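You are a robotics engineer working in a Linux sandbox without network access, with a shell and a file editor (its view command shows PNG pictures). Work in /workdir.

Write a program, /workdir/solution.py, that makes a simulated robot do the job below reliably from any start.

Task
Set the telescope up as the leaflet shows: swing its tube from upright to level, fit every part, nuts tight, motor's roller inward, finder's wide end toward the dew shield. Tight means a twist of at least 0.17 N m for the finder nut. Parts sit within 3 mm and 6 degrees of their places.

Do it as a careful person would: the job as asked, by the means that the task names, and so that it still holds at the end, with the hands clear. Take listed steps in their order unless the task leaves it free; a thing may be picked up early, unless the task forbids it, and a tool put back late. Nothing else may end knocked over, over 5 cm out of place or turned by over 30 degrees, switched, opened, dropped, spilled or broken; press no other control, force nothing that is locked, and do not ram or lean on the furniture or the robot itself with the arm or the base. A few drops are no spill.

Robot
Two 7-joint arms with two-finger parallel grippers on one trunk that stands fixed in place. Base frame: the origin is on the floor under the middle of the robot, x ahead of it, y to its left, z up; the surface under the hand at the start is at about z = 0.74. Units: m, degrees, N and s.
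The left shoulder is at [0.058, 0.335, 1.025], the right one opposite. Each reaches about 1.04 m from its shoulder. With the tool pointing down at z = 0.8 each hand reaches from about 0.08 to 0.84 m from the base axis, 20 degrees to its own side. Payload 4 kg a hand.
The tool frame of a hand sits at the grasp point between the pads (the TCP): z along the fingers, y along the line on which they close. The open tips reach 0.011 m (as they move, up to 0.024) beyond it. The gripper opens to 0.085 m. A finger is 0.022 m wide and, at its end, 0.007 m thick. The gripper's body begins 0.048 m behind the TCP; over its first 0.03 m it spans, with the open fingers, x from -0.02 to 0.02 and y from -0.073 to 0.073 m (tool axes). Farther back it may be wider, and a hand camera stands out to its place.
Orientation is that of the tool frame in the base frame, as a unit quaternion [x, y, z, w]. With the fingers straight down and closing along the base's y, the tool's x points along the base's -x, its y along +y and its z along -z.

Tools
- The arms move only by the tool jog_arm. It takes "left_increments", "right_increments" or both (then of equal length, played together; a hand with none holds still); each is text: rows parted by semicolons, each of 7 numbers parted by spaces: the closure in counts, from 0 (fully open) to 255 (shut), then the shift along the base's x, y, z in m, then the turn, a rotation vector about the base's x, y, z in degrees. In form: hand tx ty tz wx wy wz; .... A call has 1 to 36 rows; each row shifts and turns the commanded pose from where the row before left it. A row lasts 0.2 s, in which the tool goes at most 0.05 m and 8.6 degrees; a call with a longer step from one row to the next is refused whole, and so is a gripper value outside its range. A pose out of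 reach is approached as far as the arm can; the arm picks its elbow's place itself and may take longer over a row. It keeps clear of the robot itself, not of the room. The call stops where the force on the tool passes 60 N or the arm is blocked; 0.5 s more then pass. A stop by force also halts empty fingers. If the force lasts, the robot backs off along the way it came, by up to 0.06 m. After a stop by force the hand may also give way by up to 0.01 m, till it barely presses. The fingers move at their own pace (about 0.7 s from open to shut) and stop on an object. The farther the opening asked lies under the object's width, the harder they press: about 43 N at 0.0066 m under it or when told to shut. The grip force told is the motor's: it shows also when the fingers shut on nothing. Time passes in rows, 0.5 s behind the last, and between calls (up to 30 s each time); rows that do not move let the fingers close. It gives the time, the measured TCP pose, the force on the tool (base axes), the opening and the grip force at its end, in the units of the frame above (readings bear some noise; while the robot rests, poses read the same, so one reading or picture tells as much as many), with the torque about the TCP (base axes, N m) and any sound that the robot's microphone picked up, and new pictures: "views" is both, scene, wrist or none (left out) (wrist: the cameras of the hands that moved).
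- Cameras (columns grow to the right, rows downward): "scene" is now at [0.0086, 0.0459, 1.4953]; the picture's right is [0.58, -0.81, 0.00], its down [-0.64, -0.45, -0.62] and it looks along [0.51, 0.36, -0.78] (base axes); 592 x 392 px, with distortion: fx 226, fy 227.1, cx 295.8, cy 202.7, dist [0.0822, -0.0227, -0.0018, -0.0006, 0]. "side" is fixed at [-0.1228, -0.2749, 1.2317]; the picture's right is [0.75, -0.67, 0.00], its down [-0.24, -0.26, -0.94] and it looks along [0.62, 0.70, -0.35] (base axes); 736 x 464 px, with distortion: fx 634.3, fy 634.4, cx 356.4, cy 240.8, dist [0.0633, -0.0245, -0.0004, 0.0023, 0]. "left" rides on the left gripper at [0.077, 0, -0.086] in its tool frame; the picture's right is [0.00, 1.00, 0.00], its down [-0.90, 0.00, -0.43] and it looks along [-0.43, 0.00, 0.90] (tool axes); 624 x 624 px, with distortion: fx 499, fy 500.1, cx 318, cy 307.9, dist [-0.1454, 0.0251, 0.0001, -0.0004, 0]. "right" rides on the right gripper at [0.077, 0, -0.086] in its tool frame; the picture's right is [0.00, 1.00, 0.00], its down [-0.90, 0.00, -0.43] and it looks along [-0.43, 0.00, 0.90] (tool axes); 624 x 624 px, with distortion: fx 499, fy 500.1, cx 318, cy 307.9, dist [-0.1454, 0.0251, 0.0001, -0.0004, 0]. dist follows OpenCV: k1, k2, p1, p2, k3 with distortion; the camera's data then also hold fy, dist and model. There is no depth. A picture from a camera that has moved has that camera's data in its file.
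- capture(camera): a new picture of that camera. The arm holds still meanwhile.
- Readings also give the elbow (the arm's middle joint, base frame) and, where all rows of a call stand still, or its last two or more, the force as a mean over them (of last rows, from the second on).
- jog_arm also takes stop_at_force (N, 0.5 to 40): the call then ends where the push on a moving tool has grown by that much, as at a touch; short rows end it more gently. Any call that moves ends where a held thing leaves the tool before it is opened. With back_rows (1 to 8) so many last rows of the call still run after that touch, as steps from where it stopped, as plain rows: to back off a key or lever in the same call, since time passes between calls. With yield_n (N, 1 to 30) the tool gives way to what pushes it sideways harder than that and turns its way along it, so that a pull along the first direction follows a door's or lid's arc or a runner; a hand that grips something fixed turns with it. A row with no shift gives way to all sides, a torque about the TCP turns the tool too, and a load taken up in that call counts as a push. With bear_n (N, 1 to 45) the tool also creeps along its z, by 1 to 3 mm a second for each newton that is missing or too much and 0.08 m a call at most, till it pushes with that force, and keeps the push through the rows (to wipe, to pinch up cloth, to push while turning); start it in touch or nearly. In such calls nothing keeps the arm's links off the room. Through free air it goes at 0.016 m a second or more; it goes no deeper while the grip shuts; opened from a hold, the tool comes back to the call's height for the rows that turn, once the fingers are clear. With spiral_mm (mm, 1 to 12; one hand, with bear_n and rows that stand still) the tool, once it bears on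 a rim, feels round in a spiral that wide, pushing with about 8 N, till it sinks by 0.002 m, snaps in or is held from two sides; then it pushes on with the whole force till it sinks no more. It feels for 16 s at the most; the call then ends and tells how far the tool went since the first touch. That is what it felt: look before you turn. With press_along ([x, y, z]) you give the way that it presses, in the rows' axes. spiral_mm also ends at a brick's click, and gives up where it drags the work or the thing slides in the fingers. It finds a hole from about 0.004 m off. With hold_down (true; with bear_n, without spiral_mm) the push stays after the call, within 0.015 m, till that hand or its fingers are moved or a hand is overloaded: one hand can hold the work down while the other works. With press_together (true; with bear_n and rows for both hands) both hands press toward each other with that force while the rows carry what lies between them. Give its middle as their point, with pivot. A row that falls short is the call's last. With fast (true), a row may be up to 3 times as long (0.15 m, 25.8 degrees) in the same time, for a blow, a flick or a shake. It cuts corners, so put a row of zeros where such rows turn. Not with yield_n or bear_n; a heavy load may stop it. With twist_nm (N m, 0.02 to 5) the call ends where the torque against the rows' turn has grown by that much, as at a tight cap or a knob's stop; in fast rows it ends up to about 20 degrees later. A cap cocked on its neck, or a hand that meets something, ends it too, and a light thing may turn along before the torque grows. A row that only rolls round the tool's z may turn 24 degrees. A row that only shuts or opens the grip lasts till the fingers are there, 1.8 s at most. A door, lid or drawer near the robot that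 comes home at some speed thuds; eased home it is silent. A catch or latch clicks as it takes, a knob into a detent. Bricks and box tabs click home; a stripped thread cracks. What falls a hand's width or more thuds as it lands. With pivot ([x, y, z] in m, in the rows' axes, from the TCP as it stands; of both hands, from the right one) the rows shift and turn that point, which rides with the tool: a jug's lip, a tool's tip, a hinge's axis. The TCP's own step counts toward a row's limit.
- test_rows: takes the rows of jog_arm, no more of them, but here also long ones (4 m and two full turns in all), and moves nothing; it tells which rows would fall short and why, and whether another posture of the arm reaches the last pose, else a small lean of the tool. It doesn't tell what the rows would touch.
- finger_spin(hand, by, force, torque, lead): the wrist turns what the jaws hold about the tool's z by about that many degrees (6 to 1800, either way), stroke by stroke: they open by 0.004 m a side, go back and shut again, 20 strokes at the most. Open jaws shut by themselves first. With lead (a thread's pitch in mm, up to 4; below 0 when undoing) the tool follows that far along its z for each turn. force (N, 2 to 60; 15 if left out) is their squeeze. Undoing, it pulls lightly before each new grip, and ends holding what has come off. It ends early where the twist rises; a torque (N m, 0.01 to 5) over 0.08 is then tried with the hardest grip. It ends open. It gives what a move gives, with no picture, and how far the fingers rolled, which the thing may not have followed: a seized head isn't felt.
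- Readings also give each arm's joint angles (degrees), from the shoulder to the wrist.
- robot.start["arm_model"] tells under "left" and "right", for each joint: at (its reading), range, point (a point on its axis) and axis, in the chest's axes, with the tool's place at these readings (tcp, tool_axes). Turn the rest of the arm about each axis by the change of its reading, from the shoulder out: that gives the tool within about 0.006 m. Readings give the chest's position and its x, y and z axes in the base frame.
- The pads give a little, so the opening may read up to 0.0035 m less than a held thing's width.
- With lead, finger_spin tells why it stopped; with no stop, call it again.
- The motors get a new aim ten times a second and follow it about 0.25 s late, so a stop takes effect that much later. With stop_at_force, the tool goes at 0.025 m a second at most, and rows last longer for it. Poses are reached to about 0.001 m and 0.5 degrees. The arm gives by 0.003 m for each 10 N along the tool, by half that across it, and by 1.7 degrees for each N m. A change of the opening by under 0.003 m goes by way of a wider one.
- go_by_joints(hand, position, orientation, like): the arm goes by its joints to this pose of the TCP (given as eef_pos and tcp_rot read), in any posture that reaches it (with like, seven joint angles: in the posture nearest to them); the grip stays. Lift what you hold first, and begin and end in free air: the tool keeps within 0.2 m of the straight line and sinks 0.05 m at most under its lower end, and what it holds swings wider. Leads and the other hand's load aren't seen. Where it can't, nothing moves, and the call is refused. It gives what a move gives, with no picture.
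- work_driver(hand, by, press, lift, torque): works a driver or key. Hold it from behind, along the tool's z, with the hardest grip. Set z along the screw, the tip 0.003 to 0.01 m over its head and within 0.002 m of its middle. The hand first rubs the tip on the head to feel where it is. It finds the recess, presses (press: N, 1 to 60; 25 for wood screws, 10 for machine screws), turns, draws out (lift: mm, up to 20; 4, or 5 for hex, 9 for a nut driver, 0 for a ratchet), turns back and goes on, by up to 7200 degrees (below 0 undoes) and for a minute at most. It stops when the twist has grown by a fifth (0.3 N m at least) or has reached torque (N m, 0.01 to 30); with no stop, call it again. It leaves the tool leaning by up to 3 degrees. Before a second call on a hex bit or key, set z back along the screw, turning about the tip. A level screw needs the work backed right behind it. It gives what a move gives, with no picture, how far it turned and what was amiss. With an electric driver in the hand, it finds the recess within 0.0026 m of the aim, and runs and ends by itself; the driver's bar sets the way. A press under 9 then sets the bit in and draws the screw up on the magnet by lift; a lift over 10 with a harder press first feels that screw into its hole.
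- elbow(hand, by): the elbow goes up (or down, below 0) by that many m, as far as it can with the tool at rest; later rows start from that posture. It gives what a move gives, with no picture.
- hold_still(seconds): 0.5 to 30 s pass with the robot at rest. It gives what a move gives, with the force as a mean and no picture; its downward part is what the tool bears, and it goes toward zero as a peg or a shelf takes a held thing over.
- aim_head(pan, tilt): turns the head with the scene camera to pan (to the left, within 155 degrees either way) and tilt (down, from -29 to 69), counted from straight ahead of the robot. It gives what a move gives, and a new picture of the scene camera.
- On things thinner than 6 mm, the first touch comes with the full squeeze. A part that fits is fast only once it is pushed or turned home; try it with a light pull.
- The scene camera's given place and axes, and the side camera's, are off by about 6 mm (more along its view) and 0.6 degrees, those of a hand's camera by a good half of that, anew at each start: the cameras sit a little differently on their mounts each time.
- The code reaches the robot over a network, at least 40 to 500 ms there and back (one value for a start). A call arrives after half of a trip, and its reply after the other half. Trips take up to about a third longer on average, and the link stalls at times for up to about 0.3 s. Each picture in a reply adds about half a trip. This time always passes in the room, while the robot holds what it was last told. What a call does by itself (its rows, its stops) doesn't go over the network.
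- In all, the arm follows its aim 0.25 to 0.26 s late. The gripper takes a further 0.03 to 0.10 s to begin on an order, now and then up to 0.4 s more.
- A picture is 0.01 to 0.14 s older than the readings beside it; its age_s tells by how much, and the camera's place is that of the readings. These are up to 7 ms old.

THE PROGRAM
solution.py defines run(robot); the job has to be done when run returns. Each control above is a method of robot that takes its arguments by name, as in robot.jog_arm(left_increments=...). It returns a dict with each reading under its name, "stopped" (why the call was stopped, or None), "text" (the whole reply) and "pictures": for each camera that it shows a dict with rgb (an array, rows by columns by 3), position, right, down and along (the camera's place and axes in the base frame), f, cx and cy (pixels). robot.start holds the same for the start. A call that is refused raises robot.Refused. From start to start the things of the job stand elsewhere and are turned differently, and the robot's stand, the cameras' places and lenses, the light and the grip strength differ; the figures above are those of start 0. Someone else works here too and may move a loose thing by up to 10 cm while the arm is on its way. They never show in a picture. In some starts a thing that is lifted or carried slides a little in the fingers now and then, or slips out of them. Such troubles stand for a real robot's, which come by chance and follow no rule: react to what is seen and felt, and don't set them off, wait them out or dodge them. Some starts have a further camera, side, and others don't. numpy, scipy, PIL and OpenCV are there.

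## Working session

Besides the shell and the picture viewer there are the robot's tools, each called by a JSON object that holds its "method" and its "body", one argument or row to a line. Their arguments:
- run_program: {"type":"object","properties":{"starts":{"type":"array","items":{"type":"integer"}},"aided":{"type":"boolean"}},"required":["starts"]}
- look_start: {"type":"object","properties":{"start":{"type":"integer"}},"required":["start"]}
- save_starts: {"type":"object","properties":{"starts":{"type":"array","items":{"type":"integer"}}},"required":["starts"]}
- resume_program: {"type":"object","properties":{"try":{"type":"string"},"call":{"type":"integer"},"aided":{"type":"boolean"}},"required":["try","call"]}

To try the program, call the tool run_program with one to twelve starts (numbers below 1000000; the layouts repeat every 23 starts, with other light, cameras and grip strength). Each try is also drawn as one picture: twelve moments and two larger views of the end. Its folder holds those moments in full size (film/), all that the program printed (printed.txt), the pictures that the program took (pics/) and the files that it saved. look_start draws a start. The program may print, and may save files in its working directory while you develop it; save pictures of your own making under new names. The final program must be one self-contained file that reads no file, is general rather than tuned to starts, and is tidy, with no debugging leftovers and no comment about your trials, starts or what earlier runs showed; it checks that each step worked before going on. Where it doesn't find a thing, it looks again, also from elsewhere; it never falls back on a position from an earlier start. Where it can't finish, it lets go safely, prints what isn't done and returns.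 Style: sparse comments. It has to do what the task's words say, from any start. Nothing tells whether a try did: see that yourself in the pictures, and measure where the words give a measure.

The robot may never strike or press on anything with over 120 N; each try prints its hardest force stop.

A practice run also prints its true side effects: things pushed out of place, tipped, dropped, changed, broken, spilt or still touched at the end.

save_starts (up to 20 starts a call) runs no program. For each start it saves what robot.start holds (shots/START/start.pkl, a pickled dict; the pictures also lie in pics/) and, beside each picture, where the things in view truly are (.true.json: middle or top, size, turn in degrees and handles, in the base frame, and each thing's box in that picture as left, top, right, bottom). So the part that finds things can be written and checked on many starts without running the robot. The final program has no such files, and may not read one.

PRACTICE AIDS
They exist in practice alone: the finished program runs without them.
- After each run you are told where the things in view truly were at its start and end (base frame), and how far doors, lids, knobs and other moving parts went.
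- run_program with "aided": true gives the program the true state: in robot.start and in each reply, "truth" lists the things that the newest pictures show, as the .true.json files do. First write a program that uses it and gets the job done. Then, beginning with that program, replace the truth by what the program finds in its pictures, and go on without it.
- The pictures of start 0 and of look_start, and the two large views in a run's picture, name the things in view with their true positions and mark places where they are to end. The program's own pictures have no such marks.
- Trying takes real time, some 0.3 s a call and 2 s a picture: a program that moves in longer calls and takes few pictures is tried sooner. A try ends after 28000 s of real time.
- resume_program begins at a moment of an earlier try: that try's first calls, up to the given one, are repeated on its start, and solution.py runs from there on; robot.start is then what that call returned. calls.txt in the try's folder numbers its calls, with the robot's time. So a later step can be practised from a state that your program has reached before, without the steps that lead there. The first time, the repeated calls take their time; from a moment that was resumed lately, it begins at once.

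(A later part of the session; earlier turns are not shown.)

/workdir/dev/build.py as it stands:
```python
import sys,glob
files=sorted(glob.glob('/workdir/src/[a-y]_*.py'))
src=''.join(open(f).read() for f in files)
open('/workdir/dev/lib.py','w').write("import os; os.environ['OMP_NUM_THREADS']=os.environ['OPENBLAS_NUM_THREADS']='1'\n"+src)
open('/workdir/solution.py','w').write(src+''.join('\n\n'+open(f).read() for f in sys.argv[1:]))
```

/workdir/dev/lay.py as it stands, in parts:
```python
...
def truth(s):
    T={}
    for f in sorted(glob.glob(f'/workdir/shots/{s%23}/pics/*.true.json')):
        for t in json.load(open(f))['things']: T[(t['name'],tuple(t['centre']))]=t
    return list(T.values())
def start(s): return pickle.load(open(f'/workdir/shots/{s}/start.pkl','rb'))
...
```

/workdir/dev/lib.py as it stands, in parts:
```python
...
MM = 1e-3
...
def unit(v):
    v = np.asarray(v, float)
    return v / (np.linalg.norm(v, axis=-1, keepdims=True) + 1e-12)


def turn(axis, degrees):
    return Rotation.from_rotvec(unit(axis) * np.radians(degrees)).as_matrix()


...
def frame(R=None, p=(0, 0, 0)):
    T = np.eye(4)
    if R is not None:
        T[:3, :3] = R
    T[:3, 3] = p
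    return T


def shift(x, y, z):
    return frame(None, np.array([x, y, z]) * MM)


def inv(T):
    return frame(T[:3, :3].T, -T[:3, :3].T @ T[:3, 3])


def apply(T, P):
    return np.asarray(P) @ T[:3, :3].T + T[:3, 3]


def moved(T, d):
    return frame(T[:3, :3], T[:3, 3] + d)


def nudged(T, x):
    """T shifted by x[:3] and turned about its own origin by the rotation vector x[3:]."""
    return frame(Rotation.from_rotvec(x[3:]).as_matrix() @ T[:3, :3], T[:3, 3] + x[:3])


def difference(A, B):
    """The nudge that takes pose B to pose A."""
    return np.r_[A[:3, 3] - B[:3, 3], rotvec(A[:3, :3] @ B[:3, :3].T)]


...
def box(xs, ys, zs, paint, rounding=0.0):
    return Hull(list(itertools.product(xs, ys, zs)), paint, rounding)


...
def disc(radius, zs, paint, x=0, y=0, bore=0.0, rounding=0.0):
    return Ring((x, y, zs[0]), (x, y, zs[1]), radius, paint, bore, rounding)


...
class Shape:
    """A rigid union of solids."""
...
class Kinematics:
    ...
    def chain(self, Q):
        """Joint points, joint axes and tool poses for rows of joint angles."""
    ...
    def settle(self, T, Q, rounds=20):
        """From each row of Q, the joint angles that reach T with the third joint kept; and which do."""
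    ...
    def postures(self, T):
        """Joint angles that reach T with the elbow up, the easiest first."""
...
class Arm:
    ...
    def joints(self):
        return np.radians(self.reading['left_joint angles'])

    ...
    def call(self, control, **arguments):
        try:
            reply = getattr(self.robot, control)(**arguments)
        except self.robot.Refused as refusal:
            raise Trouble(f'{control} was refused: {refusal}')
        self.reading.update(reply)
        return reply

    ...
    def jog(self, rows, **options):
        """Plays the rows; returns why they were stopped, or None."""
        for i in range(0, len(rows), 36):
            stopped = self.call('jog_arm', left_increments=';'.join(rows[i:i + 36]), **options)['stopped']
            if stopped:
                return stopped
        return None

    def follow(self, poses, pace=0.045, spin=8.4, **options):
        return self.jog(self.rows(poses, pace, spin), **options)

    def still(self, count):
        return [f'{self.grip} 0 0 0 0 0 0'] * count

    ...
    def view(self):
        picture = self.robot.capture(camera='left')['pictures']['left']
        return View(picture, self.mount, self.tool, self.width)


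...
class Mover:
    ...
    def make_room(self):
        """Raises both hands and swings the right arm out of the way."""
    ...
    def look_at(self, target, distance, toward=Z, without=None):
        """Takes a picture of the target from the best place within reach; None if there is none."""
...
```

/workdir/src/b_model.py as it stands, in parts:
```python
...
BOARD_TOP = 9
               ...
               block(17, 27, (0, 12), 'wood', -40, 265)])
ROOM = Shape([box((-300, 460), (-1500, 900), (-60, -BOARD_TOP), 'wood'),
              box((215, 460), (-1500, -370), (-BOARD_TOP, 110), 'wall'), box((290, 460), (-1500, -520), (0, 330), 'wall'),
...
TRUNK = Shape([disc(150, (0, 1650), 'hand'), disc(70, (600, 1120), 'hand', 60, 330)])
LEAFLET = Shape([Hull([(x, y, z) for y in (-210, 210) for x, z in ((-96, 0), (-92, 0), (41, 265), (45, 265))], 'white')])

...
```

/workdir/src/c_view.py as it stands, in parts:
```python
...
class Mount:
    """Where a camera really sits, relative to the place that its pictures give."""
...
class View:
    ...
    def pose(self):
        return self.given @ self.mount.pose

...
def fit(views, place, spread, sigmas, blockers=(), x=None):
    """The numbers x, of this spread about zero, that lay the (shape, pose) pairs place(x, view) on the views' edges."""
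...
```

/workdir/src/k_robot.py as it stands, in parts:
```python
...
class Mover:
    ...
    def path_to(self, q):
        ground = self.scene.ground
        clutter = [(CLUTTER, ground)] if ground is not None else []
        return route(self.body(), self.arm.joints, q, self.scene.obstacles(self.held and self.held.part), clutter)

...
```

View /tmp/a.png

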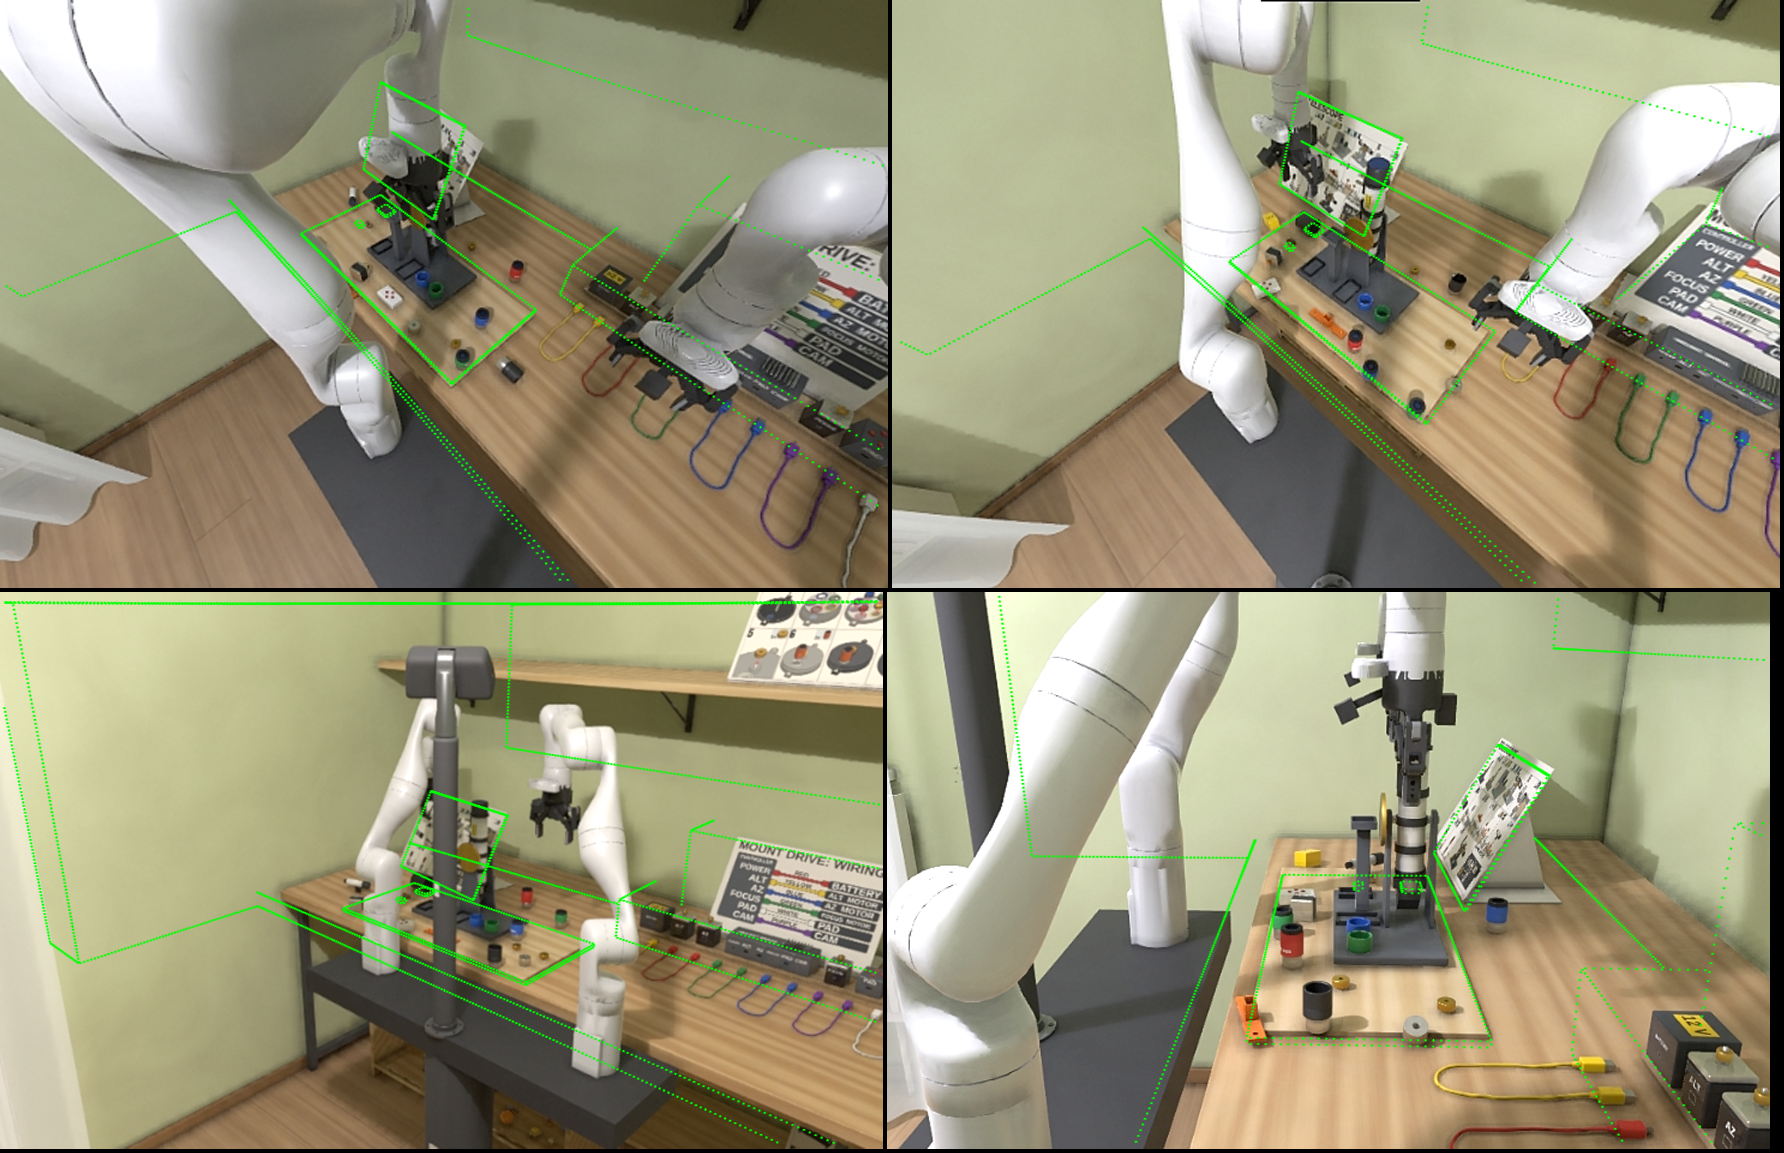

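```bash
cd /workdir && python3 - <<'EOF'
s=open('/workdir/src/b_model.py').read()
a=s.index("ROOM = Shape"); b=s.index("LEAFLET = Shape")
s=s[:a]+'''ROOM = Shape([box((-600, 550), (-1000, 900), (-60, -BOARD_TOP), 'wood'),
              box((250, 550), (-1000, -380), (-BOARD_TOP, 100), 'wall'), box((320, 550), (-1000, -520), (0, 330), 'wall'),
              box((500, 550), (-1000, 900), (0, 900), 'wall'), box((290, 550), (-1000, 900), (580, 900), 'wall'),
              box((-900, 550), (720, 900), (-60, 900), 'wall')])
CLUTTER = Shape([box((-300, 550), (-1000, 900), (-60, 75), 'wood')])
TRUNK = Shape([disc(80, (700, 1450), 'hand'), disc(150, (1400, 1650), 'hand'), disc(70, (700, 1100), 'hand', 60, 330)])
'''+s[b:]
open('/workdir/src/b_model.py','w').write(s)
EOF
cat > dev/run_survey.py <<'EOF'
def run(robot):
    import time
    m = Mover(robot); arm, scene = m.arm, m.scene
    for t in robot.start['truth']:
        if t['name'] == 'telescope tube': stand = frame(None, np.array(t['pivot']) - [0.04, 0, 0.2])
    m.make_room()
    print(arm.reading['right_eef_pos'], arm.reading['right_joint angles'], np.round(arm.camera[:3].ravel(), 4))
    v = m.look_at(np.array([0.52, 0.48, 0.75]), 0.6, unit([-0.35, -0.05, 1]))
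    scene.stand = scene.ground = stand; scene.leaflet = stand @ shift(255, 343, -9)
    P = lambda *p: apply(stand, np.array(p) * MM)
    todo = [(P(-30, -50, 50), 0.33, (-0.5, -0.7, 1)), (P(-20, 50, 90), 0.33, (-0.45, 0.8, 1))]
    todo += [(P(-140, y, 0), 0.45, Z) for y in (380, 130, -130, -390)] + [(P(150, y, 0), 0.45, Z) for y in (-390, -130, 110, 380)]
    for target, d, toward in todo:
        t = time.process_time()
        v = m.look_at(target, d, unit(toward))
        if v is None: print('none'); continue
        print(np.round(v.pose[:3, 2], 2), np.round(difference(inv(arm.tool) @ v.given, arm.camera) * 1000, 1), round(time.process_time() - t, 1))
    if TEST:
        T = arm.tool
        for d in ([0.02, 0, 0], [0.0005, 0, 0], [0, 0.001, 0], [0, 0, -0.0005], [-0.001, -0.001, 0.001]):
            T = moved(T, np.array(d))
            for i in range(3):
                arm.follow([T]); e = difference(T, arm.tool)
                print(d, np.round(e[:3] / MM, 1), np.round(np.degrees(e[3:]), 2), arm.reading['time_s'])
        print(arm.reading['text'][:600])
TEST = True
EOF
python3 dev/build.py dev/run_survey.py
cat > dev/fake.py <<'EOF'
"""kinematic stand-in for the robot, to dry-run plans"""
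from lay import *
class Fake:
    class Refused(Exception): pass
    def __init__(s,n):
        s.start=start(n); s.start['truth']=truth(n); s.k=Kinematics(s.start,'left'); s.r=dict(s.start); s.q=np.radians(s.r['left_joint angles'])
        s.T=frame(Rotation.from_quat(s.r['left_tcp_rot']).as_matrix(),s.r['left_eef_pos']); s.t=0; s.cam=inv(s.T)@View(s.start['pictures']['left'],Mount()).given; s.w=0.085
    def out(s):
        return {'stopped':None,'text':'','time_s':round(s.t,1),'left_eef_pos':s.T[:3,3].tolist(),'left_tcp_rot':Rotation.from_matrix(s.T[:3,:3]).as_quat().tolist(),'left_joint angles':np.degrees(s.q).tolist(),'left_width':s.w}
    def jog_arm(s,left_increments=None,**k):
        for row in (left_increments or '').split(';'):
            if not row: continue
            v=np.array(row.split(),float); assert np.linalg.norm(v[1:4])<=0.05 and np.linalg.norm(v[4:])<=8.6
            s.T=nudged(s.T,np.r_[v[1:4],np.radians(v[4:])]); s.t+=0.2
            s.w=np.interp(v[0],[0,100,170,255],[0.085,0.0524,0.0284,0.0001])
            q=s.q.copy(); q[2]*=0.9
            Q,ok=s.k.settle(s.T,[q]); s.q=Q[0]
            if not ok[0]: print('  unreachable',np.round(s.T[:3,3],3))
        s.t+=0.5
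        return s.out()
    def capture(s,camera):
        C=s.T@s.cam
        return {'pictures':{'left':dict(s.start['pictures']['left'],position=C[:3,3],right=C[:3,0],down=C[:3,1],along=C[:3,2])}}
EOF
cd dev && cat > /tmp/t.py <<'EOF'
import sys; sys.path.insert(0,'/workdir/dev')
from fake import *
exec(open('/workdir/dev/run_survey.py').read()); TEST=False
for s in sys.argv[1:]:
    print('start',s); f=Fake(int(s)); run(f); print(f.t)
EOF
python3 /tmp/t.py 0 7
```

```text
start 0
[0.3755, 0.0231, 1.0486] [50.5, 22.8, 3.7, 77.1, -1.5, 80.1, 133.2] [-5.000e-04 -9.022e-01 -4.313e-01  7.700e-02  1.000e+00 -3.000e-04
 -6.000e-04  2.000e-04  4.000e-04 -4.313e-01  9.022e-01 -8.650e-02]
  travel 17 [ 0. -0.  0.] [ 0. -0. -0.] [ 13. -24.   0. 108.  33.  74. -84.] [ 3. -0.  2.  0.  1.  1. -2.]
  travel 9 [-0. -0. -0.] [0. 0. 0.] [  55.   36.    0.  125.   64.   74. -161.] [ 0. -0.  1.  0. -0. -0.  0.]
[ 0.38  0.53 -0.76] [ 0.  0. -0. -0.  0.  0.] 0.3
  travel 19 [-0.  0. -0.] [-0.  0. -0.] [-47.  26.   0.  81. -19.  75. -57.] [ 0. -0.  0.  0. -0.  0.  0.]
[ 0.33 -0.59 -0.74] [ 0.  0.  0.  0.  0. -0.] 0.4
  travel 9 [ 0. -0.  0.] [0. 0. 0.] [-56.  20.   0.  80.  -0.  55.   1.] [ 0. -0.  0.  0. -0.  0.  0.]
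[ 0. -0. -1.] [ 0.  0.  0.  0.  0. -0.] 0.2
  travel 7 [ 0. -0. -0.] [-0.  0.  0.] [-37.  -5.   0. 109.  -1.  50.   2.] [ 0. -0.  0.  0.  0. -0. -0.]
[ 0.  0. -1.] [ 0. -0.  0.  0.  0. -0.] 0.1
  travel 7 [-0.  0.  0.] [ 0. -0.  0.] [ -1. -17.   0. 118.  -1.  54.   2.] [ 0. -0.  0.  0.  0. -0.  0.]
[-0. -0. -1.] [-0. -0.  0. -0. -0. -0.] 0.1
  travel 7 [-0.  0. -0.] [ 0. -0.  0.] [ 36.  -5.   0. 109.  -1.  50.   1.] [ 0. -0.  0.  0.  0. -0. -0.]
[-0. -0. -1.] [ 0.  0.  0. -0.  0. -0.] 0.1
  travel 8 [0. 0. 0.] [-0.  0. -0.] [22. 30.  0. 64. -0. 61.  1.] [ 0. -0.  0.  0. -0. -0.  0.]
[ 0.  0. -1.] [ 0. -0.  0. -0.  0.  0.] 0.1
  travel 7 [-0.  0. -0.] [0. 0. 0.] [-0. 23.  0. 75. -0. 56.  1.] [ 0. -0.  0.  0. -0. -0.  0.]
[ 0. -0. -1.] [ 0. -0.  0. -0. -0.  0.] 0.1
  travel 13 [-0.  0. -0.] [-0.  0. -0.] [-21.  29.   0.  66.  -0.  60.   1.] [ 0. -0.  0.  0. -0. -0. -0.]
[ 0.  0. -1.] [ 0.  0.  0. -0.  0. -0.] 0.2
  travel 7 [-0. -0.  0.] [-0. -0.  0.] [-39.  28.   0.  79.  -1.  32.   1.] [ 0. -0.  0.  0.  0.  0. -0.]
[ 0.2   0.16 -0.97] [-0. -0.  0.  0.  0. -0.] 0.1
30.099999999999945
start 7
[0.3753, 0.025, 1.0334] [48.0, 23.5, -0.4, 78.9, 0.1, 77.5, 131.7] [-5.000e-04 -9.027e-01 -4.302e-01  7.680e-02  1.000e+00 -3.000e-04
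 -6.000e-04 -1.000e-04  4.000e-04 -4.302e-01  9.027e-01 -8.630e-02]
  travel 17 [0. 0. 0.] [ 0. -0. -0.] [ 13. -24.   0. 107.  33.  74. -84.] [-3.  0. -2. -0. -1. -1.  2.]
  travel 29 [ 0. -0.  0.] [ 0. -0. -0.] [-14.   4.   0. 118.  23.  53. 146.] [-0. -0. -0.  0. -0. -0. -0.]
[ 0.38  0.53 -0.76] [-0.  0. -0.  0. -0. -0.] 0.5
  travel 31 [ 0.  0. -0.] [ 0.  0. -0.] [-83.  42.   0.  68. -42.  86.  41.] [-0. -0. -0.  0.  0. -0. -0.]
[ 0.33 -0.59 -0.74] [ 0.  0.  0.  0. -0.  0.] 0.3
  travel 8 [0. 0. 0.] [0. 0. 0.] [-71.  41.   0.  45.  -0.  69.   1.] [-0. -0. -0.  0.  0. -0. -0.]
[ 0. -0. -1.] [ 0.  0.  0. -0. -0.  0.] 0.1
  travel 7 [ 0. -0.  0.] [-0.  0.  0.] [-62.   7.   0.  97.  -1.  51.   1.] [-0. -0. -0.  0. -0. -0.  0.]
[ 0.  0. -1.] [ 0.  0. -0.  0. -0.  0.] 0.1
  travel 8 [-0.  0. -0.] [-0. -0.  0.] [-40. -22.   0. 121.  -1.  56.   3.] [-0. -0. -0.  0. -0. -0.  0.]
[-0.  0. -1.] [ 0.  0. -0.  0. -0. -0.] 0.2
  travel 7 [-0. -0.  0.] [-0.  0.  0.] [ 12. -32.   0. 125.  -1.  62.   2.] [-0. -0. -0.  0. -0. -0.  0.]
[ 0.  0. -1.] [ 0.  0. -0. -0. -0.  0.] 0.2
  travel 9 [ 0. -0. -0.] [0. 0. 0.] [ 6. 10.  0. 93. -0. 51.  1.] [-0. -0. -0.  0. -0. -0.  0.]
[ 0. -0. -1.] [ 0.  0. -0.  0. -0. -0.] 0.1
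  travel 8 [ 0. -0. -0.] [-0. -0.  0.] [-21.  14.   0.  88.  -0.  53.   1.] [-0. -0. -0.  0. -0. -0.  0.]
[-0.  0. -1.] [ 0.  0. -0.  0. -0. -0.] 0.1
  travel 11 [-0. -0. -0.] [ 0. -0.  0.] [-51.  42.   0.  43. -21.  81.  58.] [-0. -0. -0.  0. -0. -0.  0.]
[-0. -0. -1.] [ 0. -0. -0.  0. -0.  0.] 0.4
  travel 9 [ 0. -0.  0.] [-0.  0.  0.] [-53.  39.   0.  61.  -1.  40.   1.] [-0.  0. -0.  0. -0. -0.  0.]
[ 0.16  0.21 -0.97] [ 0.  0. -0. -0. -0.  0.] 0.2
36.89999999999999
```

```bash
cd /workdir && python3 - <<'EOF'
s=open('/workdir/src/k_robot.py').read()
s=s.replace('''        ground = self.scene.ground
        clutter = [(CLUTTER, ground)] if ground is not None else []
''','''        clutter = [(CLUTTER, shift(550, 400, 1070) if self.scene.ground is None else self.scene.ground)]
''')
open('/workdir/src/k_robot.py','w').write(s)
EOF
python3 dev/build.py dev/run_survey.py; cd dev; python3 /tmp/t.py 18 3 | grep -v travel
```

```text
start 18
[0.3763, 0.0047, 1.0789] [46.3, 20.5, -0.2, 75.1, 0.1, 84.4, 133.5] [ 3.000e-04 -9.021e-01 -4.315e-01  7.700e-02  1.000e+00  2.000e-04
  3.000e-04 -1.000e-04 -2.000e-04 -4.315e-01  9.021e-01 -8.640e-02]
[ 0.21  0.46 -0.87] [-0.  0.  0.  0. -0.  0.] 0.4
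[ 0.33 -0.59 -0.74] [ 0. -0. -0. -0. -0. -0.] 0.3
[-0. -0. -1.] [-0. -0.  0.  0.  0.  0.] 0.2
[-0.  0. -1.] [-0.  0.  0. -0.  0.  0.] 0.1
[ 0.  0. -1.] [0. 0. 0. 0. 0. 0.] 0.1
[ 0.  0. -1.] [ 0.  0.  0.  0. -0. -0.] 0.1
[ 0. -0. -1.] [-0.  0.  0. -0. -0. -0.] 0.1
[ 0. -0. -1.] [-0.  0.  0.  0.  0.  0.] 0.1
[-0. -0. -1.] [-0.  0.  0.  0.  0.  0.] 0.2
[ 0.19  0.18 -0.97] [-0.  0.  0.  0.  0.  0.] 0.1
29.299999999999947
start 3
[0.3755, 0.0219, 0.9939] [47.6, 24.7, -0.4, 84.6, 0.2, 70.7, 131.9] [ 9.000e-04 -9.026e-01 -4.304e-01  7.660e-02  1.000e+00  6.000e-04
  7.000e-04 -0.000e+00 -4.000e-04 -4.304e-01  9.026e-01 -8.640e-02]
[ 0.38  0.53 -0.76] [ 0. -0. -0.  0.  0. -0.] 0.3
[ 0.33 -0.59 -0.74] [-0.  0.  0.  0. -0. -0.] 0.3
[ 0. -0. -1.] [-0.  0.  0.  0.  0. -0.] 0.2
[ 0. -0. -1.] [ 0. -0. -0.  0. -0. -0.] 0.1
[-0. -0. -1.] [-0. -0.  0. -0.  0.  0.] 0.2
[-0. -0. -1.] [ 0.  0. -0. -0.  0.  0.] 0.1
[ 0.  0. -1.] [ 0.  0. -0. -0.  0.  0.] 0.1
[ 0. -0. -1.] [ 0.  0. -0. -0.  0.  0.] 0.1
[ 0. -0. -1.] [-0. -0.  0. -0.  0. -0.] 0.2
[ 0. -0. -1.] [ 0. -0. -0.  0.  0. -0.] 0.1
33.099999999999945
```

{"method": "run_program", "body": {
  "starts": [0,7],
  "aided": true
}}

```text
start 0: the program ran to its end; ended at 55 s after 39 calls; force stops 0; side effects: none; picture: runs/007_start0/film.png
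truly, at the start (base frame, m): roller motor middle [0.397, 0.689, 0.77], turned -158.0 degrees; battery pack middle [0.361, 0.765, 0.766], turned -123.0 degrees; keypad middle [0.395, 0.575, 0.76], turned 0.0 degrees; blue eyepiece middle [0.724, 0.232, 0.769], turned -163.0 degrees; green eyepiece middle [0.765, 0.425, 0.766], turned 141.0 degrees; red eyepiece middle [0.445, 0.115, 0.782], turned 139.0 degrees; barlow lens middle [0.422, 0.371, 0.779], turned -166.0 degrees; counterweight middle [0.576, 0.15, 0.76], turned 7.0 degrees; dew shield middle [0.62, 0.725, 0.781], turned -4.0 degrees; finder bracket middle [0.372, 0.472, 0.764], turned 164.0 degrees; finder scope middle [0.521, 0.88, 0.763], turned 88.0 degrees; finder nut middle [0.331, 0.254, 0.752], turned -93.0 degrees; finder nut middle [0.352, 0.195, 0.756], turned 0.0 degrees; telescope tube middle [0.588, 0.462, 0.956], turned to -0.0 degrees (shut 0.0, open 90.0); telescope stand middle [0.55, 0.46, 0.857], turned -90.0 degrees; telescope board middle [0.505, 0.46, 0.75], turned -90.0 degrees
truly, at the end (base frame, m): roller motor middle [0.397, 0.689, 0.77], turned -158.0 degrees; battery pack middle [0.361, 0.765, 0.766], turned -123.0 degrees; keypad middle [0.395, 0.575, 0.76], turned 0.0 degrees; blue eyepiece middle [0.724, 0.232, 0.769], turned -163.0 degrees; green eyepiece middle [0.765, 0.425, 0.766], turned 141.0 degrees; red eyepiece middle [0.445, 0.115, 0.782], turned 139.0 degrees; barlow lens middle [0.422, 0.371, 0.779], turned -166.0 degrees; counterweight middle [0.576, 0.15, 0.76], turned 7.0 degrees; dew shield middle [0.62, 0.725, 0.781], turned -4.0 degrees; finder bracket middle [0.372, 0.472, 0.764], turned 164.0 degrees; finder scope middle [0.521, 0.88, 0.763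], turned 88.0 degrees; finder nut middle [0.331, 0.254, 0.752], turned -93.0 degrees; finder nut middle [0.352, 0.195, 0.756], turned 0.0 degrees; telescope leaflet middle [0.808, 0.777, 0.873], turned -94.0 degrees; telescope tube middle [0.588, 0.462, 0.956], turned to -0.0 degrees (shut 0.0, open 90.0); telescope stand middle [0.55, 0.46, 0.857], turned -90.0 degrees
truly, parts that move: telescope tube turns from 0 (shut) to 90 (open) degrees: -0 at the start, -0 to -0 on the way, -0 at the end
  2.6  1.4] 0.2
  travel 7 [ 1.3  0.3 -0.7] [ 0.2 -0.1  0.1] [ -1. -17.   0. 118.  -1.  54.   2.] [-30.  -1. -19.  -1. -13.   2.  16.]
[ 0.   -0.01 -1.  ] [ 0.  -0.6 -0.4 -2.4  3.  -1. ] 0.2
  travel 7 [ 0.1 -0.5  0.8] [-0.  -0.1 -0.1] [ 36.  -5.   0. 109.  -1.  50.   1.] [-52.  -1. -47.  -1.  -8.   0.   8.]
[ 0. -0. -1.] [-0.3 -0.4  0.2 -2.2  3.6 -1.4] 0.2
  travel 8 [-2.   0.6 -1. ] [ 0.2 -0.4  0.1] [22. 30.  0. 64. -0. 61.  1.] [-16.   4. -32.  -2.  22.   3. -13.]
[-0. -0. -1.] [-0.7  0.   1.2  2.1  4.2  2. ] 0.2
  travel 7 [ 0.9 -1.7  1.1] [-0.3  0.2 -0.1] [-0. 23.  0. 75. -0. 56.  1.] [-17.   2. -27.   0.  17.   1. -12.]
[ 0.01  0.01 -1.  ] [-0.4  0.4  0.1  0.1  3.5  2.1] 0.2
  travel 14 [ 0.1  0.8 -1.1] [-0.2 -0.1 -0. ] [-21.  29.   0.  66.  -0.  60.   1.] [-10.   2. -20.  -1.  14.   1.  -9.]
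[ 0.  0. -1.] [-0.1 -0.2  0.4 -1.5  2.1 -0.8] 0.2
  travel 7 [-0.3 -1.2  1. ] [ 0.2  0.3 -0. ] [-39.  28.   0.  79.  -1.  32.   1.] [ -9.   1. -15.  -0.  14.   0. -10.]
[ 0.21  0.16 -0.96] [ 0.2 -0.2  0.1 -0.2  1.1  0.3] 0.2
[0.02, 0, 0] [ 0.4  0.6 -0.2] [-0.07 -0.14 -0.05] 43.2
[0.02, 0, 0] [-0.9  0.8 -0.1] [-0.07 -0.14 -0.05] 44.1
[0.02, 0, 0] [0.3 0.3 0. ] [-0.07 -0.14 -0.05] 45.0
[0.0005, 0, 0] [ 0.2 -0.4  0.3] [-0.07 -0.14 -0.05] 45.8
[0.0005, 0, 0] [0.  0.  0.3] [ 0.29  0.26 -0.01] 46.7
[0.0005, 0, 0] [-0.3  0.  -0.8] [-0.14 -0.09  0.44] 47.6
[0, 0.001, 0] [0.2 0.2 0. ] [-0.1  -0.15  0.05] 48.4
[0, 0.001, 0] [ 0.2  0.3 -0.2] [ 0.29  0.26 -0.01] 49.3
[0, 0.001, 0] [ 0.1 -1.1 -0.1] [-0.1  -0.15  0.05] 50.2
[0, 0, -0.0005] [0.4 0.4 1.2] [-0.1  -0.15  0.05] 51.0
[0, 0, -0.0005] [-0.7 -0.3 -1.1] [-0.03  0.46 -0.37] 51.9
[0, 0, -0.0005] [-0.1  0.2  0.2] [ 0.31 -0.05  0.24] 52.7
[-0.001, -0.001, 0.001] [ 0.1 -0.1  0.3] [-0.15  0.03 -0.35] 53.6
[-0.001, -0.001, 0.001] [-0.3  0.7  0.3] [-0.15  0.06  0.32] 54.5
[-0.001, -0.001, 0.001] [ 1.  -0.8  0.2] [-0.14 -0.01 -0.31] 55.3
time_s: 55.3
left_eef_pos: [0.6254, 0.7687, 1.0672]
left_tcp_rot: [0.885, 0.31, 0.33, -0.113]
left_wrist_force: [0.7, 0.3, 0.0]
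left_torque: [0.03, 0.03, 0.05]
left_width: 0.085
left_gripper_force: 0.0
left_joint angles: [-45.6, 31.0, -13.1, 75.6, 13.9, 33.7, -10.5]
left_elbow: [0.207, 0.4933, 1.3882]
right_eef_pos: [0.4919, -0.537, 1.1909]
right_tcp_rot: [0.598, 0.802, 0.002, 0.0]
right_wrist_force: [0.4, 0.4, -0.6]
right_torque: [0.01, -0.04, 0.02]
right_width: 0.0852
right_gripper_force: 0.1
right_joint angles: [-13.1, 25.6, 26.6, 48.2, -11.9, 108.2, 140.1]
right_elbow: [0.2391, -0.3781, 1.

start 7: the program ran to its end; ended at 73 s after 39 calls; force stops 0; side effects: none; picture: runs/007_start7/film.png
truly, at the start (base frame, m): roller motor middle [0.291, 0.744, 0.77], turned -80.0 degrees; battery pack middle [0.248, 0.941, 0.766], turned -1.0 degrees; keypad middle [0.299, 0.614, 0.76], turned 0.0 degrees; blue eyepiece middle [0.426, 0.376, 0.778], turned 21.0 degrees; green eyepiece middle [0.303, 0.324, 0.775], turned 17.0 degrees; red eyepiece middle [0.63, 0.429, 0.773], turned -19.0 degrees; barlow lens middle [0.378, 0.236, 0.76], turned -1.0 degrees; counterweight middle [0.284, 0.487, 0.76], turned 59.0 degrees; dew shield middle [0.52, 0.925, 0.781], turned -1.0 degrees; finder bracket middle [0.227, 0.753, 0.755], turned -89.0 degrees; finder scope middle [0.48, 1.076, 0.763], turned -125.0 degrees; finder nut middle [0.331, 0.375, 0.756], turned -163.0 degrees; finder nut middle [0.633, 0.615, 0.747], turned -110.0 degrees; telescope tube middle [0.487, 0.662, 0.956], turned to -0.0 degrees (shut 0.0, open 90.0); red lead middle [0.563, 0.077, 0.743]; yellow lead middle [0.563, 0.202, 0.743]
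truly, at the end (base frame, m): roller motor middle [0.291, 0.744, 0.77], turned -80.0 degrees; battery pack middle [0.248, 0.941, 0.766], turned -1.0 degrees; keypad middle [0.299, 0.614, 0.76], turned 0.0 degrees; blue eyepiece middle [0.426, 0.376, 0.778], turned 21.0 degrees; green eyepiece middle [0.303, 0.324, 0.775], turned 17.0 degrees; red eyepiece middle [0.63, 0.429, 0.773], turned -19.0 degrees; barlow lens middle [0.378, 0.236, 0.76], turned -1.0 degrees; counterweight middle [0.284, 0.487, 0.76], turned 59.0 degrees; dew shield middle [0.52, 0.925, 0.781], turned -1.0 degrees; finder bracket middle [0.227, 0.753, 0.755], turned -89.0 degrees; finder scope middle [0.48, 1.076, 0.763], turned -125.0 degrees; finder nut middle [0.331, 0.375, 0.756], turned -163.0 degrees; finder nut middle [0.633, 0.615, 0.747], turned -110.0 degrees; telescope tube middle [0.487, 0.662, 0.956], turned to -0.0 degrees (shut 0.0, open 90.0); telescope leaflet middle [0.746, 0.931, 0.873], turned -102.0 degrees; telescope stand middle [0.45, 0.66, 0.857], turned -90.0 degrees
truly, parts that move: telescope tube turns from 0 (shut) to 90 (open) degrees: -0 at the start, -0 to -0 on the way, -0 at the end
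-0.2 -2.2  0.2 -1.6] 0.2
  travel 8 [-0.7  0.1 -0.3] [-0.1  0.2  0.2] [-40. -22.   0. 121.  -1.  56.   3.] [ 46.  -5.  24.   1.  23.   4. -29.]
[ 0. -0. -1.] [ 0.2  0.2  0.1 -2.3 -3.5 -0.6] 0.3
  travel 7 [ 0.4  0.7 -0.4] [-0.3 -0.2 -0.3] [ 12. -32.   0. 125.  -1.  62.   2.] [ 17.  -0.   5.  -0.   9.   1. -14.]
[-0.01  0.   -1.  ] [ 0.1 -0.2 -0.2 -4.  -0.7 -1.5] 0.2
  travel 9 [0.4 1.  0.7] [ 0.2 -0.   0.2] [ 6. 10.  0. 93. -0. 51.  1.] [15. -0. 18.  1. -5. -0.  5.]
[-0. -0. -1.] [-0.   0.3 -0.1 -1.3  0.5  0.9] 0.2
  travel 7 [ 0.5 -1.3  1.2] [-0.1 -0.   0.2] [-21.  14.   0.  88.  -0.  53.   1.] [ 24.   1.  31.   1. -12.   1.  11.]
[-0.  0. -1.] [-0.1  0.4 -0.3  0.3  0.5  0.6] 0.2
  travel 11 [ 0.5  0.  -0.5] [ 0.1 -0.  -0.2] [-51.  42.   0.  43. -21.  81.  58.] [  9.   1.  26.   1. -19.   5.   7.]
[-0. -0. -1.] [ 0.6  0.5  0.9 -0.3 -1.8 -0.3] 0.5
  travel 9 [-0.6  0.   0.9] [-0.1 -0.4  0.1] [-53.  39.   0.  61.  -1.  40.   1.] [ 20.   4.  43.   1. -42.   7.  24.]
[ 0.15  0.21 -0.97] [ 0.   0.  -0.  -2.2 -1.3  0.5] 0.2
[0.02, 0, 0] [0.2 0.1 0.4] [ 0.05 -0.1  -0.02] 57.9
[0.02, 0, 0] [-1.1 -0.4 -0.5] [-0.01  0.52  0.09] 59.3
[0.02, 0, 0] [-0.5  0.7  1. ] [ 0.06 -0.37 -0.04] 60.2
[0.0005, 0, 0] [ 1.   0.1 -0.8] [-0.03  0.39 -0.06] 61.2
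[0.0005, 0, 0] [ 0.  -0.5 -1. ] [-0.31 -0.03  0.14] 62.9
[0.0005, 0, 0] [ 0.2 -0.6  0.5] [ 0.06 -0.37 -0.04] 63.8
[0, 0.001, 0] [0.2 0.4 0.1] [ 0.37  0.06 -0.01] 64.8
[0, 0.001, 0] [ 0.   0.5 -0.2] [-0.03  0.39 -0.06] 65.8
[0, 0.001, 0] [-0.5 -0.3  0. ] [-0.28 -0.02  0.04] 66.7
[0, 0, -0.0005] [ 0.8 -0.5  0.3] [ 0.06 -0.37 -0.04] 67.7
[0, 0, -0.0005] [-0.9 -0.1 -0.8] [ 0.07  0.44 -0.02] 68.7
[0, 0, -0.0005] [0.4 0.1 1.1] [-0.02 -0.29  0.07] 69.8
[-0.001, -0.001, 0.001] [-0.1  0.3 -0.7] [ 0.03 -0.15  0.13] 70.8
[-0.001, -0.001, 0.001] [ 0.3 -0.2  0.3] [-0.03  0.08 -0.42] 71.9
[-0.001, -0.001, 0.001] [-0.4  0.3 -0.7] [0.01 0.13 0.15] 72.8
time_s: 72.8
left_eef_pos: [0.5481, 0.9454, 1.0685]
left_tcp_rot: [0.843, 0.412, 0.309, -0.154]
left_wrist_force: [-0.2, 0.1, 0.1]
left_torque: [0.02, -0.03, 0.0]
left_width: 0.0851
left_gripper_force: 0.1
left_joint angles: [-32.9, 44.1, 42.9, 58.2, -42.0, 48.4, 21.8]
left_elbow: [0.3042, 0.5003, 1.3263]
right_eef_pos: [0.4907, -0.5353, 1.1892]
right_tcp_rot: [0.596, 0.803, 0.001, -0.001]
right_wrist_force: [0.2, 0.4, -0.8]
right_torque: [-0.03, -0.01, 0.0]
right_width: 0.0855
right_gripper_force: 0.0
right_joint angles: [-14.3, 25.3, 23.4, 48.6, -10.4, 107.9, 139.5]
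right_elbow: [0.236, -0.3
```

```bash
cd /workdir
head -12 runs/007_start0/printed.txt | cut -c1-200; head -12 runs/007_start7/printed.txt | cut -c1-200; head -12 runs/007_start7/calls.txt | cut -c1-160; ls runs/007_start7/pics | head -30
cat > dev/run_x.py <<'EOF'
def run(robot):
    m = Mover(robot); arm, scene = m.arm, m.scene
    m.make_room()
    k = m.kinematics
    def go(T):
        q = k.postures(T)[0]; t = arm.reading['time_s']; q0 = arm.joints
        r = arm.call('go_by_joints', hand='left', position=T[:3, 3].tolist(), orientation=Rotation.from_matrix(T[:3, :3]).as_quat().tolist(), like=np.degrees(q).tolist())
        e = difference(T, arm.tool)
        print('gbj', np.round(e[:3] / MM, 1), np.round(np.degrees(e[3:]), 1), np.round(np.degrees(arm.joints - q)), np.round(np.degrees(np.abs(q - q0).max())), round(arm.reading['time_s'] - t, 1), r['text'][:60].replace('\n', '|'))
    D = np.diag([1., -1, -1])
    go(frame(D, [0.4, 0.6, 1.19])); go(frame(D, [0.4, 0.1, 1.19])); go(frame(turn(Z, 100) @ D, [0.35, 0.5, 1.19])); go(frame(D, [0.36, 0.2, 1.0]))
    T0 = arm.tool
    def show(tag):
        e = difference(arm.tool, T0); f = difference(k.chain(arm.joints[None])[2][0], T0)
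        print(tag, np.round(e[:3] / MM, 1), np.round(np.degrees(e[3:]), 2), arm.reading['left_joint angles'])
    for i in range(2):
        arm.jog(arm.still(1)); show('still')
    arm.call('hold_still', seconds=1); show('hold')
    for i in range(8):
        arm.jog(['0 0.0003 0 0 0 0 0']); show('x+.3')
    for i in range(4):
        arm.jog(['0 0 -0.0005 0 0 0 0'] + arm.still(2)); show('y-.5')
    for i in range(4):
        arm.jog(['0 0 0 0 0 0 0.2']); show('yaw.2')
    for i in range(3):
        arm.jog(['0 0 0 0.02 0 0 0', '0 0 0 -0.02 0 0 0']); show('updown')
    for i in range(2):
        arm.jog(['0 0 0 0.02 0 0 0']); show('up')
        arm.jog(['0 0 0 -0.005 0 0 0'] * 4, stop_at_force=5); show('down')
    v = arm.view(); print(np.round(difference(inv(arm.tool) @ v.given, arm.camera) * 1000, 1))
EOF
python3 dev/build.py dev/run_x.py
```

```text
[0.4914, -0.5377, 1.191] [-13.3, 25.6, 26.7, 48.1, -12.2, 108.3, 140.3] [-5.000e-04 -9.022e-01 -4.313e-01  7.700e-02  1.000e+00 -3.000e-04
 -6.000e-04  2.000e-04  4.000e-04 -4.313e-01  9.022e-01 -8.650e-02]
  travel 18 [ 0.2  1.  -1.2] [0.  0.  0.1] [ 13. -24.   0. 108.  33.  74. -84.] [-6. -0. -3. -0. -2. -2.  3.]
  travel 9 [-1.2  0.1 -0.2] [-0.  -0.   0.1] [  55.   36.    0.  125.   64.   74. -161.] [-11.   1. -15.  -0.   3.   8.  -4.]
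[ 0.38  0.53 -0.76] [ 0.  -1.   0.   2.   3.1 -3.6] 0.4
  travel 20 [ 1.3 -0.   0.8] [ 0.3 -0.2 -0.2] [-47.  26.   0.  81. -19.  75. -57.] [ 1.  0.  2.  0. -1.  1.  1.]
[ 0.33 -0.59 -0.74] [-0.1 -0.7 -0.1 -1.1  3.  -0.7] 0.5
  travel 9 [-1.1 -0.2 -0.5] [-0.2 -0.   0.3] [-56.  20.   0.  80.  -0.  55.   1.] [-1.  0. -2. -0.  1. -0. -1.]
[ 0.  0. -1.] [-0.3 -0.2 -0.2 -2.   2.  -2.9] 0.2
  travel 7 [ 0.5 -0.3  0. ] [-0.3  0.1 -0.1] [-37.  -5.   0. 109.  -1.  50.   2.] [-10.  -0.  -9.   0.  -1.  -0.   1.]
[ 0.01  0.   -1.  ] [-0.4  0.   0.2 -3.8  2.6  1.4] 0.2
  travel 7 [ 1.3  0.3 -0.7] [ 0.2 -0.1  0.1] [ -1. -17.   0. 118.  -1.  54.   2.] [-30.  -1. -19.  -1. -13.   2.  16.]
[0.4907, -0.5353, 1.1892] [-14.4, 25.3, 23.5, 48.5, -10.6, 108.0, 139.5] [-5.000e-04 -9.027e-01 -4.302e-01  7.680e-02  1.000e+00 -3.000e-04
 -6.000e-04 -1.000e-04  4.000e-04 -4.302e-01  9.027e-01 -8.630e-02]
  travel 18 [0.3 0.  0.7] [-0.1 -0.  -0.3] [ 13. -24.   0. 107.  33.  74. -84.] [-35.  -2. -16.  -0. -15.  -8.  18.]
  travel 31 [-0.9 -0.5  0. ] [-0.3 -0.2  0.1] [-14.   4.   0. 118.  23.  53. 146.] [18. -0. 19.  1. -1. -1.  2.]
[ 0.38  0.53 -0.76] [ 0.4  0.1 -0.  -1.1  1.  -1.4] 0.6
  travel 32 [ 1.7 -0.7  0.3] [ 0.1  0.  -0.2] [-83.  42.   0.  68. -42.  86.  41.] [ 21.   5.  45.   1. -25.  18.  12.]
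[ 0.33 -0.59 -0.74] [-0.   1.   0.1  0.1 -1.2  1.1] 0.4
  travel 9 [-0.   0.6 -0.1] [ 0.1 -0.1  0.2] [-71.  41.   0.  45.  -0.  69.   1.] [ 22.   8.  65.   2. -53.  11.  21.]
[-0. -0. -1.] [-0.3  0.3 -0.3 -0.2 -0.4 -0.6] 0.2
  travel 7 [-1.1 -0.8 -1.4] [-0.  -0.  -0.2] [-62.   7.   0.  97.  -1.  51.   1.] [ 63.  11.  83.   1. -29.   7.  27.]
[ 0. -0. -1.] [-0.2  0.  -0.2 -2.2  0.2 -1.6] 0.2
  travel 8 [-0.7  0.1 -0.3] [-0.1  0.2  0.2] [-40. -22.   0. 121.  -1.  56.   3.] [ 46.  -5.  24.   1.  23.   4. -29.]
1 2.4 s jog_arm
2 7.1 s jog_arm
3 11.7 s jog_arm
4 12.0 s capture
5 19.7 s jog_arm
6 19.9 s capture
7 27.6 s jog_arm
8 27.9 s capture
9 31.6 s jog_arm
10 31.9 s capture
11 35.1 s jog_arm
12 35.4 s capture
000_left.json
000_left.png
000_right.json
000_right.png
000_scene.json
000_scene.png
000_side.json
000_side.png
005_left.json
005_left.png
008_left.json
008_left.png
011_left.json
011_left.png
013_left.json
013_left.png
016_left.json
016_left.png
018_left.json
018_left.png
021_left.json
021_left.png
023_left.json
023_left.png
026_left.json
026_left.png
028_left.json
028_left.png
031_left.json
031_left.png
```

{"method": "run_program", "body": {
  "starts": [0]
}}

```text
start 0: the program ran to its end; ended at 55 s after 33 calls; force stops 0; side effects: none; picture: runs/008_start0/film.png
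truly, at the start (base frame, m): roller motor middle [0.397, 0.689, 0.77], turned -158.0 degrees; battery pack middle [0.361, 0.765, 0.766], turned -123.0 degrees; keypad middle [0.395, 0.575, 0.76], turned 0.0 degrees; blue eyepiece middle [0.724, 0.232, 0.769], turned -163.0 degrees; green eyepiece middle [0.765, 0.425, 0.766], turned 141.0 degrees; red eyepiece middle [0.445, 0.115, 0.782], turned 139.0 degrees; barlow lens middle [0.422, 0.371, 0.779], turned -166.0 degrees; counterweight middle [0.576, 0.15, 0.76], turned 7.0 degrees; dew shield middle [0.62, 0.725, 0.781], turned -4.0 degrees; finder bracket middle [0.372, 0.472, 0.764], turned 164.0 degrees; finder scope middle [0.521, 0.88, 0.763], turned 88.0 degrees; finder nut middle [0.331, 0.254, 0.752], turned -93.0 degrees; finder nut middle [0.352, 0.195, 0.756], turned 0.0 degrees; telescope tube middle [0.588, 0.462, 0.956], turned to -0.0 degrees (shut 0.0, open 90.0); telescope stand middle [0.55, 0.46, 0.857], turned -90.0 degrees; telescope board middle [0.505, 0.46, 0.75], turned -90.0 degrees
truly, at the end (base frame, m): roller motor middle [0.397, 0.689, 0.77], turned -158.0 degrees; battery pack middle [0.361, 0.765, 0.766], turned -123.0 degrees; keypad middle [0.395, 0.575, 0.76], turned 0.0 degrees; blue eyepiece middle [0.724, 0.232, 0.769], turned -163.0 degrees; green eyepiece middle [0.765, 0.425, 0.766], turned 141.0 degrees; red eyepiece middle [0.445, 0.115, 0.782], turned 139.0 degrees; barlow lens middle [0.422, 0.371, 0.779], turned -166.0 degrees; counterweight middle [0.576, 0.15, 0.76], turned 7.0 degrees; dew shield middle [0.62, 0.725, 0.781], turned -4.0 degrees; finder bracket middle [0.372, 0.472, 0.764], turned 164.0 degrees; finder scope middle [0.521, 0.88, 0.763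], turned 88.0 degrees; finder nut middle [0.331, 0.254, 0.752], turned -93.0 degrees; finder nut middle [0.352, 0.195, 0.756], turned 0.0 degrees; telescope tube middle [0.588, 0.462, 0.956], turned to -0.0 degrees (shut 0.0, open 90.0); telescope stand middle [0.55, 0.46, 0.857], turned -90.0 degrees; telescope board middle [0.505, 0.46, 0.75], turned -90.0 degrees
truly, parts that move: telescope tube turns from 0 (shut) to 90 (open) degrees: -0 at the start, -0 to -0 on the way, -0 at the end
eft_tcp_r
gbj [ 0.3 -0.1 -0.4] [0.1 0.2 0. ] [ 8. -0.  9.  0. -1.  0.  1.] 63.0 3.7 time_s: 24.8|left_eef_pos: [0.3497, 0.5001, 1.1904]|left_tcp
gbj [0.5 0.  0.2] [-0.1 -0.1  0.1] [-4.  0. -4. -0.  1.  0. -1.] 46.0 3.1 time_s: 27.9|left_eef_pos: [0.3595, 0.2, 0.9998]|left_tcp_ro
still [0.3 0.2 0. ] [ 0.   -0.    0.11] [19.4, 6.0, -4.2, 109.2, 0.5, 64.9, -23.8]
still [0.3 0.2 0. ] [ 0.   -0.    0.11] [19.5, 6.0, -4.2, 109.2, 0.5, 64.9, -23.8]
hold [0.3 0.2 0. ] [ 0.   -0.    0.11] [19.5, 6.0, -4.2, 109.2, 0.5, 64.9, -23.8]
x+.3 [0.3 0.2 0. ] [ 0.   -0.    0.11] [19.5, 6.0, -4.2, 109.2, 0.5, 64.9, -23.8]
x+.3 [0.3 0.2 0. ] [ 0.   -0.    0.11] [19.5, 6.0, -4.2, 109.2, 0.5, 64.9, -23.8]
x+.3 [2.  0.  0.3] [ 0.   -0.    0.11] [19.4, 6.2, -4.1, 109.0, 0.5, 65.0, -23.7]
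x+.3 [1.9 0.  0.2] [ 0.   -0.    0.11] [19.4, 6.2, -4.1, 109.0, 0.5, 64.9, -23.8]
x+.3 [1.9 0.  0.2] [ 0.   -0.    0.11] [19.4, 6.2, -4.1, 109.0, 0.5, 64.9, -23.8]
x+.3 [2.7 0.8 0.1] [ 0.   -0.    0.11] [19.3, 6.2, -4.1, 108.9, 0.5, 65.0, -23.6]
x+.3 [2.6 0.7 0. ] [ 0.   -0.    0.11] [19.3, 6.3, -4.1, 108.9, 0.5, 65.0, -23.6]
x+.3 [ 3.3 -0.4  0.2] [ 0.   -0.    0.11] [19.4, 6.4, -4.1, 108.8, 0.6, 65.0, -23.7]
y-.5 [ 3.3 -0.3  0.1] [ 0.   -0.    0.11] [19.4, 6.4, -4.1, 108.8, 0.6, 65.0, -23.7]
y-.5 [ 3.3 -0.3  0.1] [ 0.   -0.    0.11] [19.4, 6.4, -4.1, 108.8, 0.6, 65.0, -23.7]
y-.5 [ 2.9 -1.5  0. ] [ 0.   -0.    0.11] [19.6, 6.4, -4.2, 108.8, 0.6, 65.0, -24.0]
y-.5 [ 2.9 -1.5  0.1] [ 0.   -0.    0.11] [19.5, 6.4, -4.2, 108.8, 0.6, 65.0, -24.0]
yaw.2 [ 3.5 -2.7  0.2] [ 0.   -0.    0.11] [19.6, 6.5, -4.2, 108.6, 0.6, 65.0, -24.1]
yaw.2 [ 2.9 -1.3  0. ] [ 0.   -0.    0.57] [19.6, 6.4, -4.2, 108.8, 0.6, 65.0, -24.4]
yaw.2 [ 3.  -1.3  0.1] [ 0.   -0.    0.57] [19.6, 6.4, -4.2, 108.7, 0.6, 65.0, -24.4]
yaw.2 [ 3.  -1.4  0. ] [ 0.   -0.    0.57] [19.6, 6.4, -4.2, 108.8, 0.6, 65.0, -24.4]
updown [ 3.3 -2.7  0. ] [ 0.   -0.12  1.03] [19.7, 6.5, -4.2, 108.7, 0.6, 64.9, -25.1]
updown [ 3.9 -1.9 -0.2] [ 0.   -0.12  1.15] [19.5, 6.5, -4.2, 108.7, 0.6, 64.9, -24.9]
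updown [ 3.4 -1.5 -0.1] [ 0.   -0.    1.15] [19.4, 6.5, -4.3, 108.8, 0.6, 64.9, -24.9]
up [ 2.8 -1.3 20.2] [-0.11 -0.12  1.15] [19.4, 5.2, -4.3, 106.2, 0.5, 68.6, -24.8]
down [ 2.9 -2.   0.6] [ 0.   -0.12  1.15] [19.4, 6.4, -4.4, 108.7, 0.6, 65.0, -25.0]
up [ 3.2 -1.4 20.9] [-0.11 -0.12  1.03] [19.3, 5.1, -4.4, 106.1, 0.5, 68.8, -24.8]
down [ 3.1 -1.7  0.4] [ 0.   -0.    1.15] [19.3, 6.4, -4.5, 108.7, 0.6, 65.0, -25.0]
[-0.5 -0.3  0.  -1.2  3.   1. ]
```

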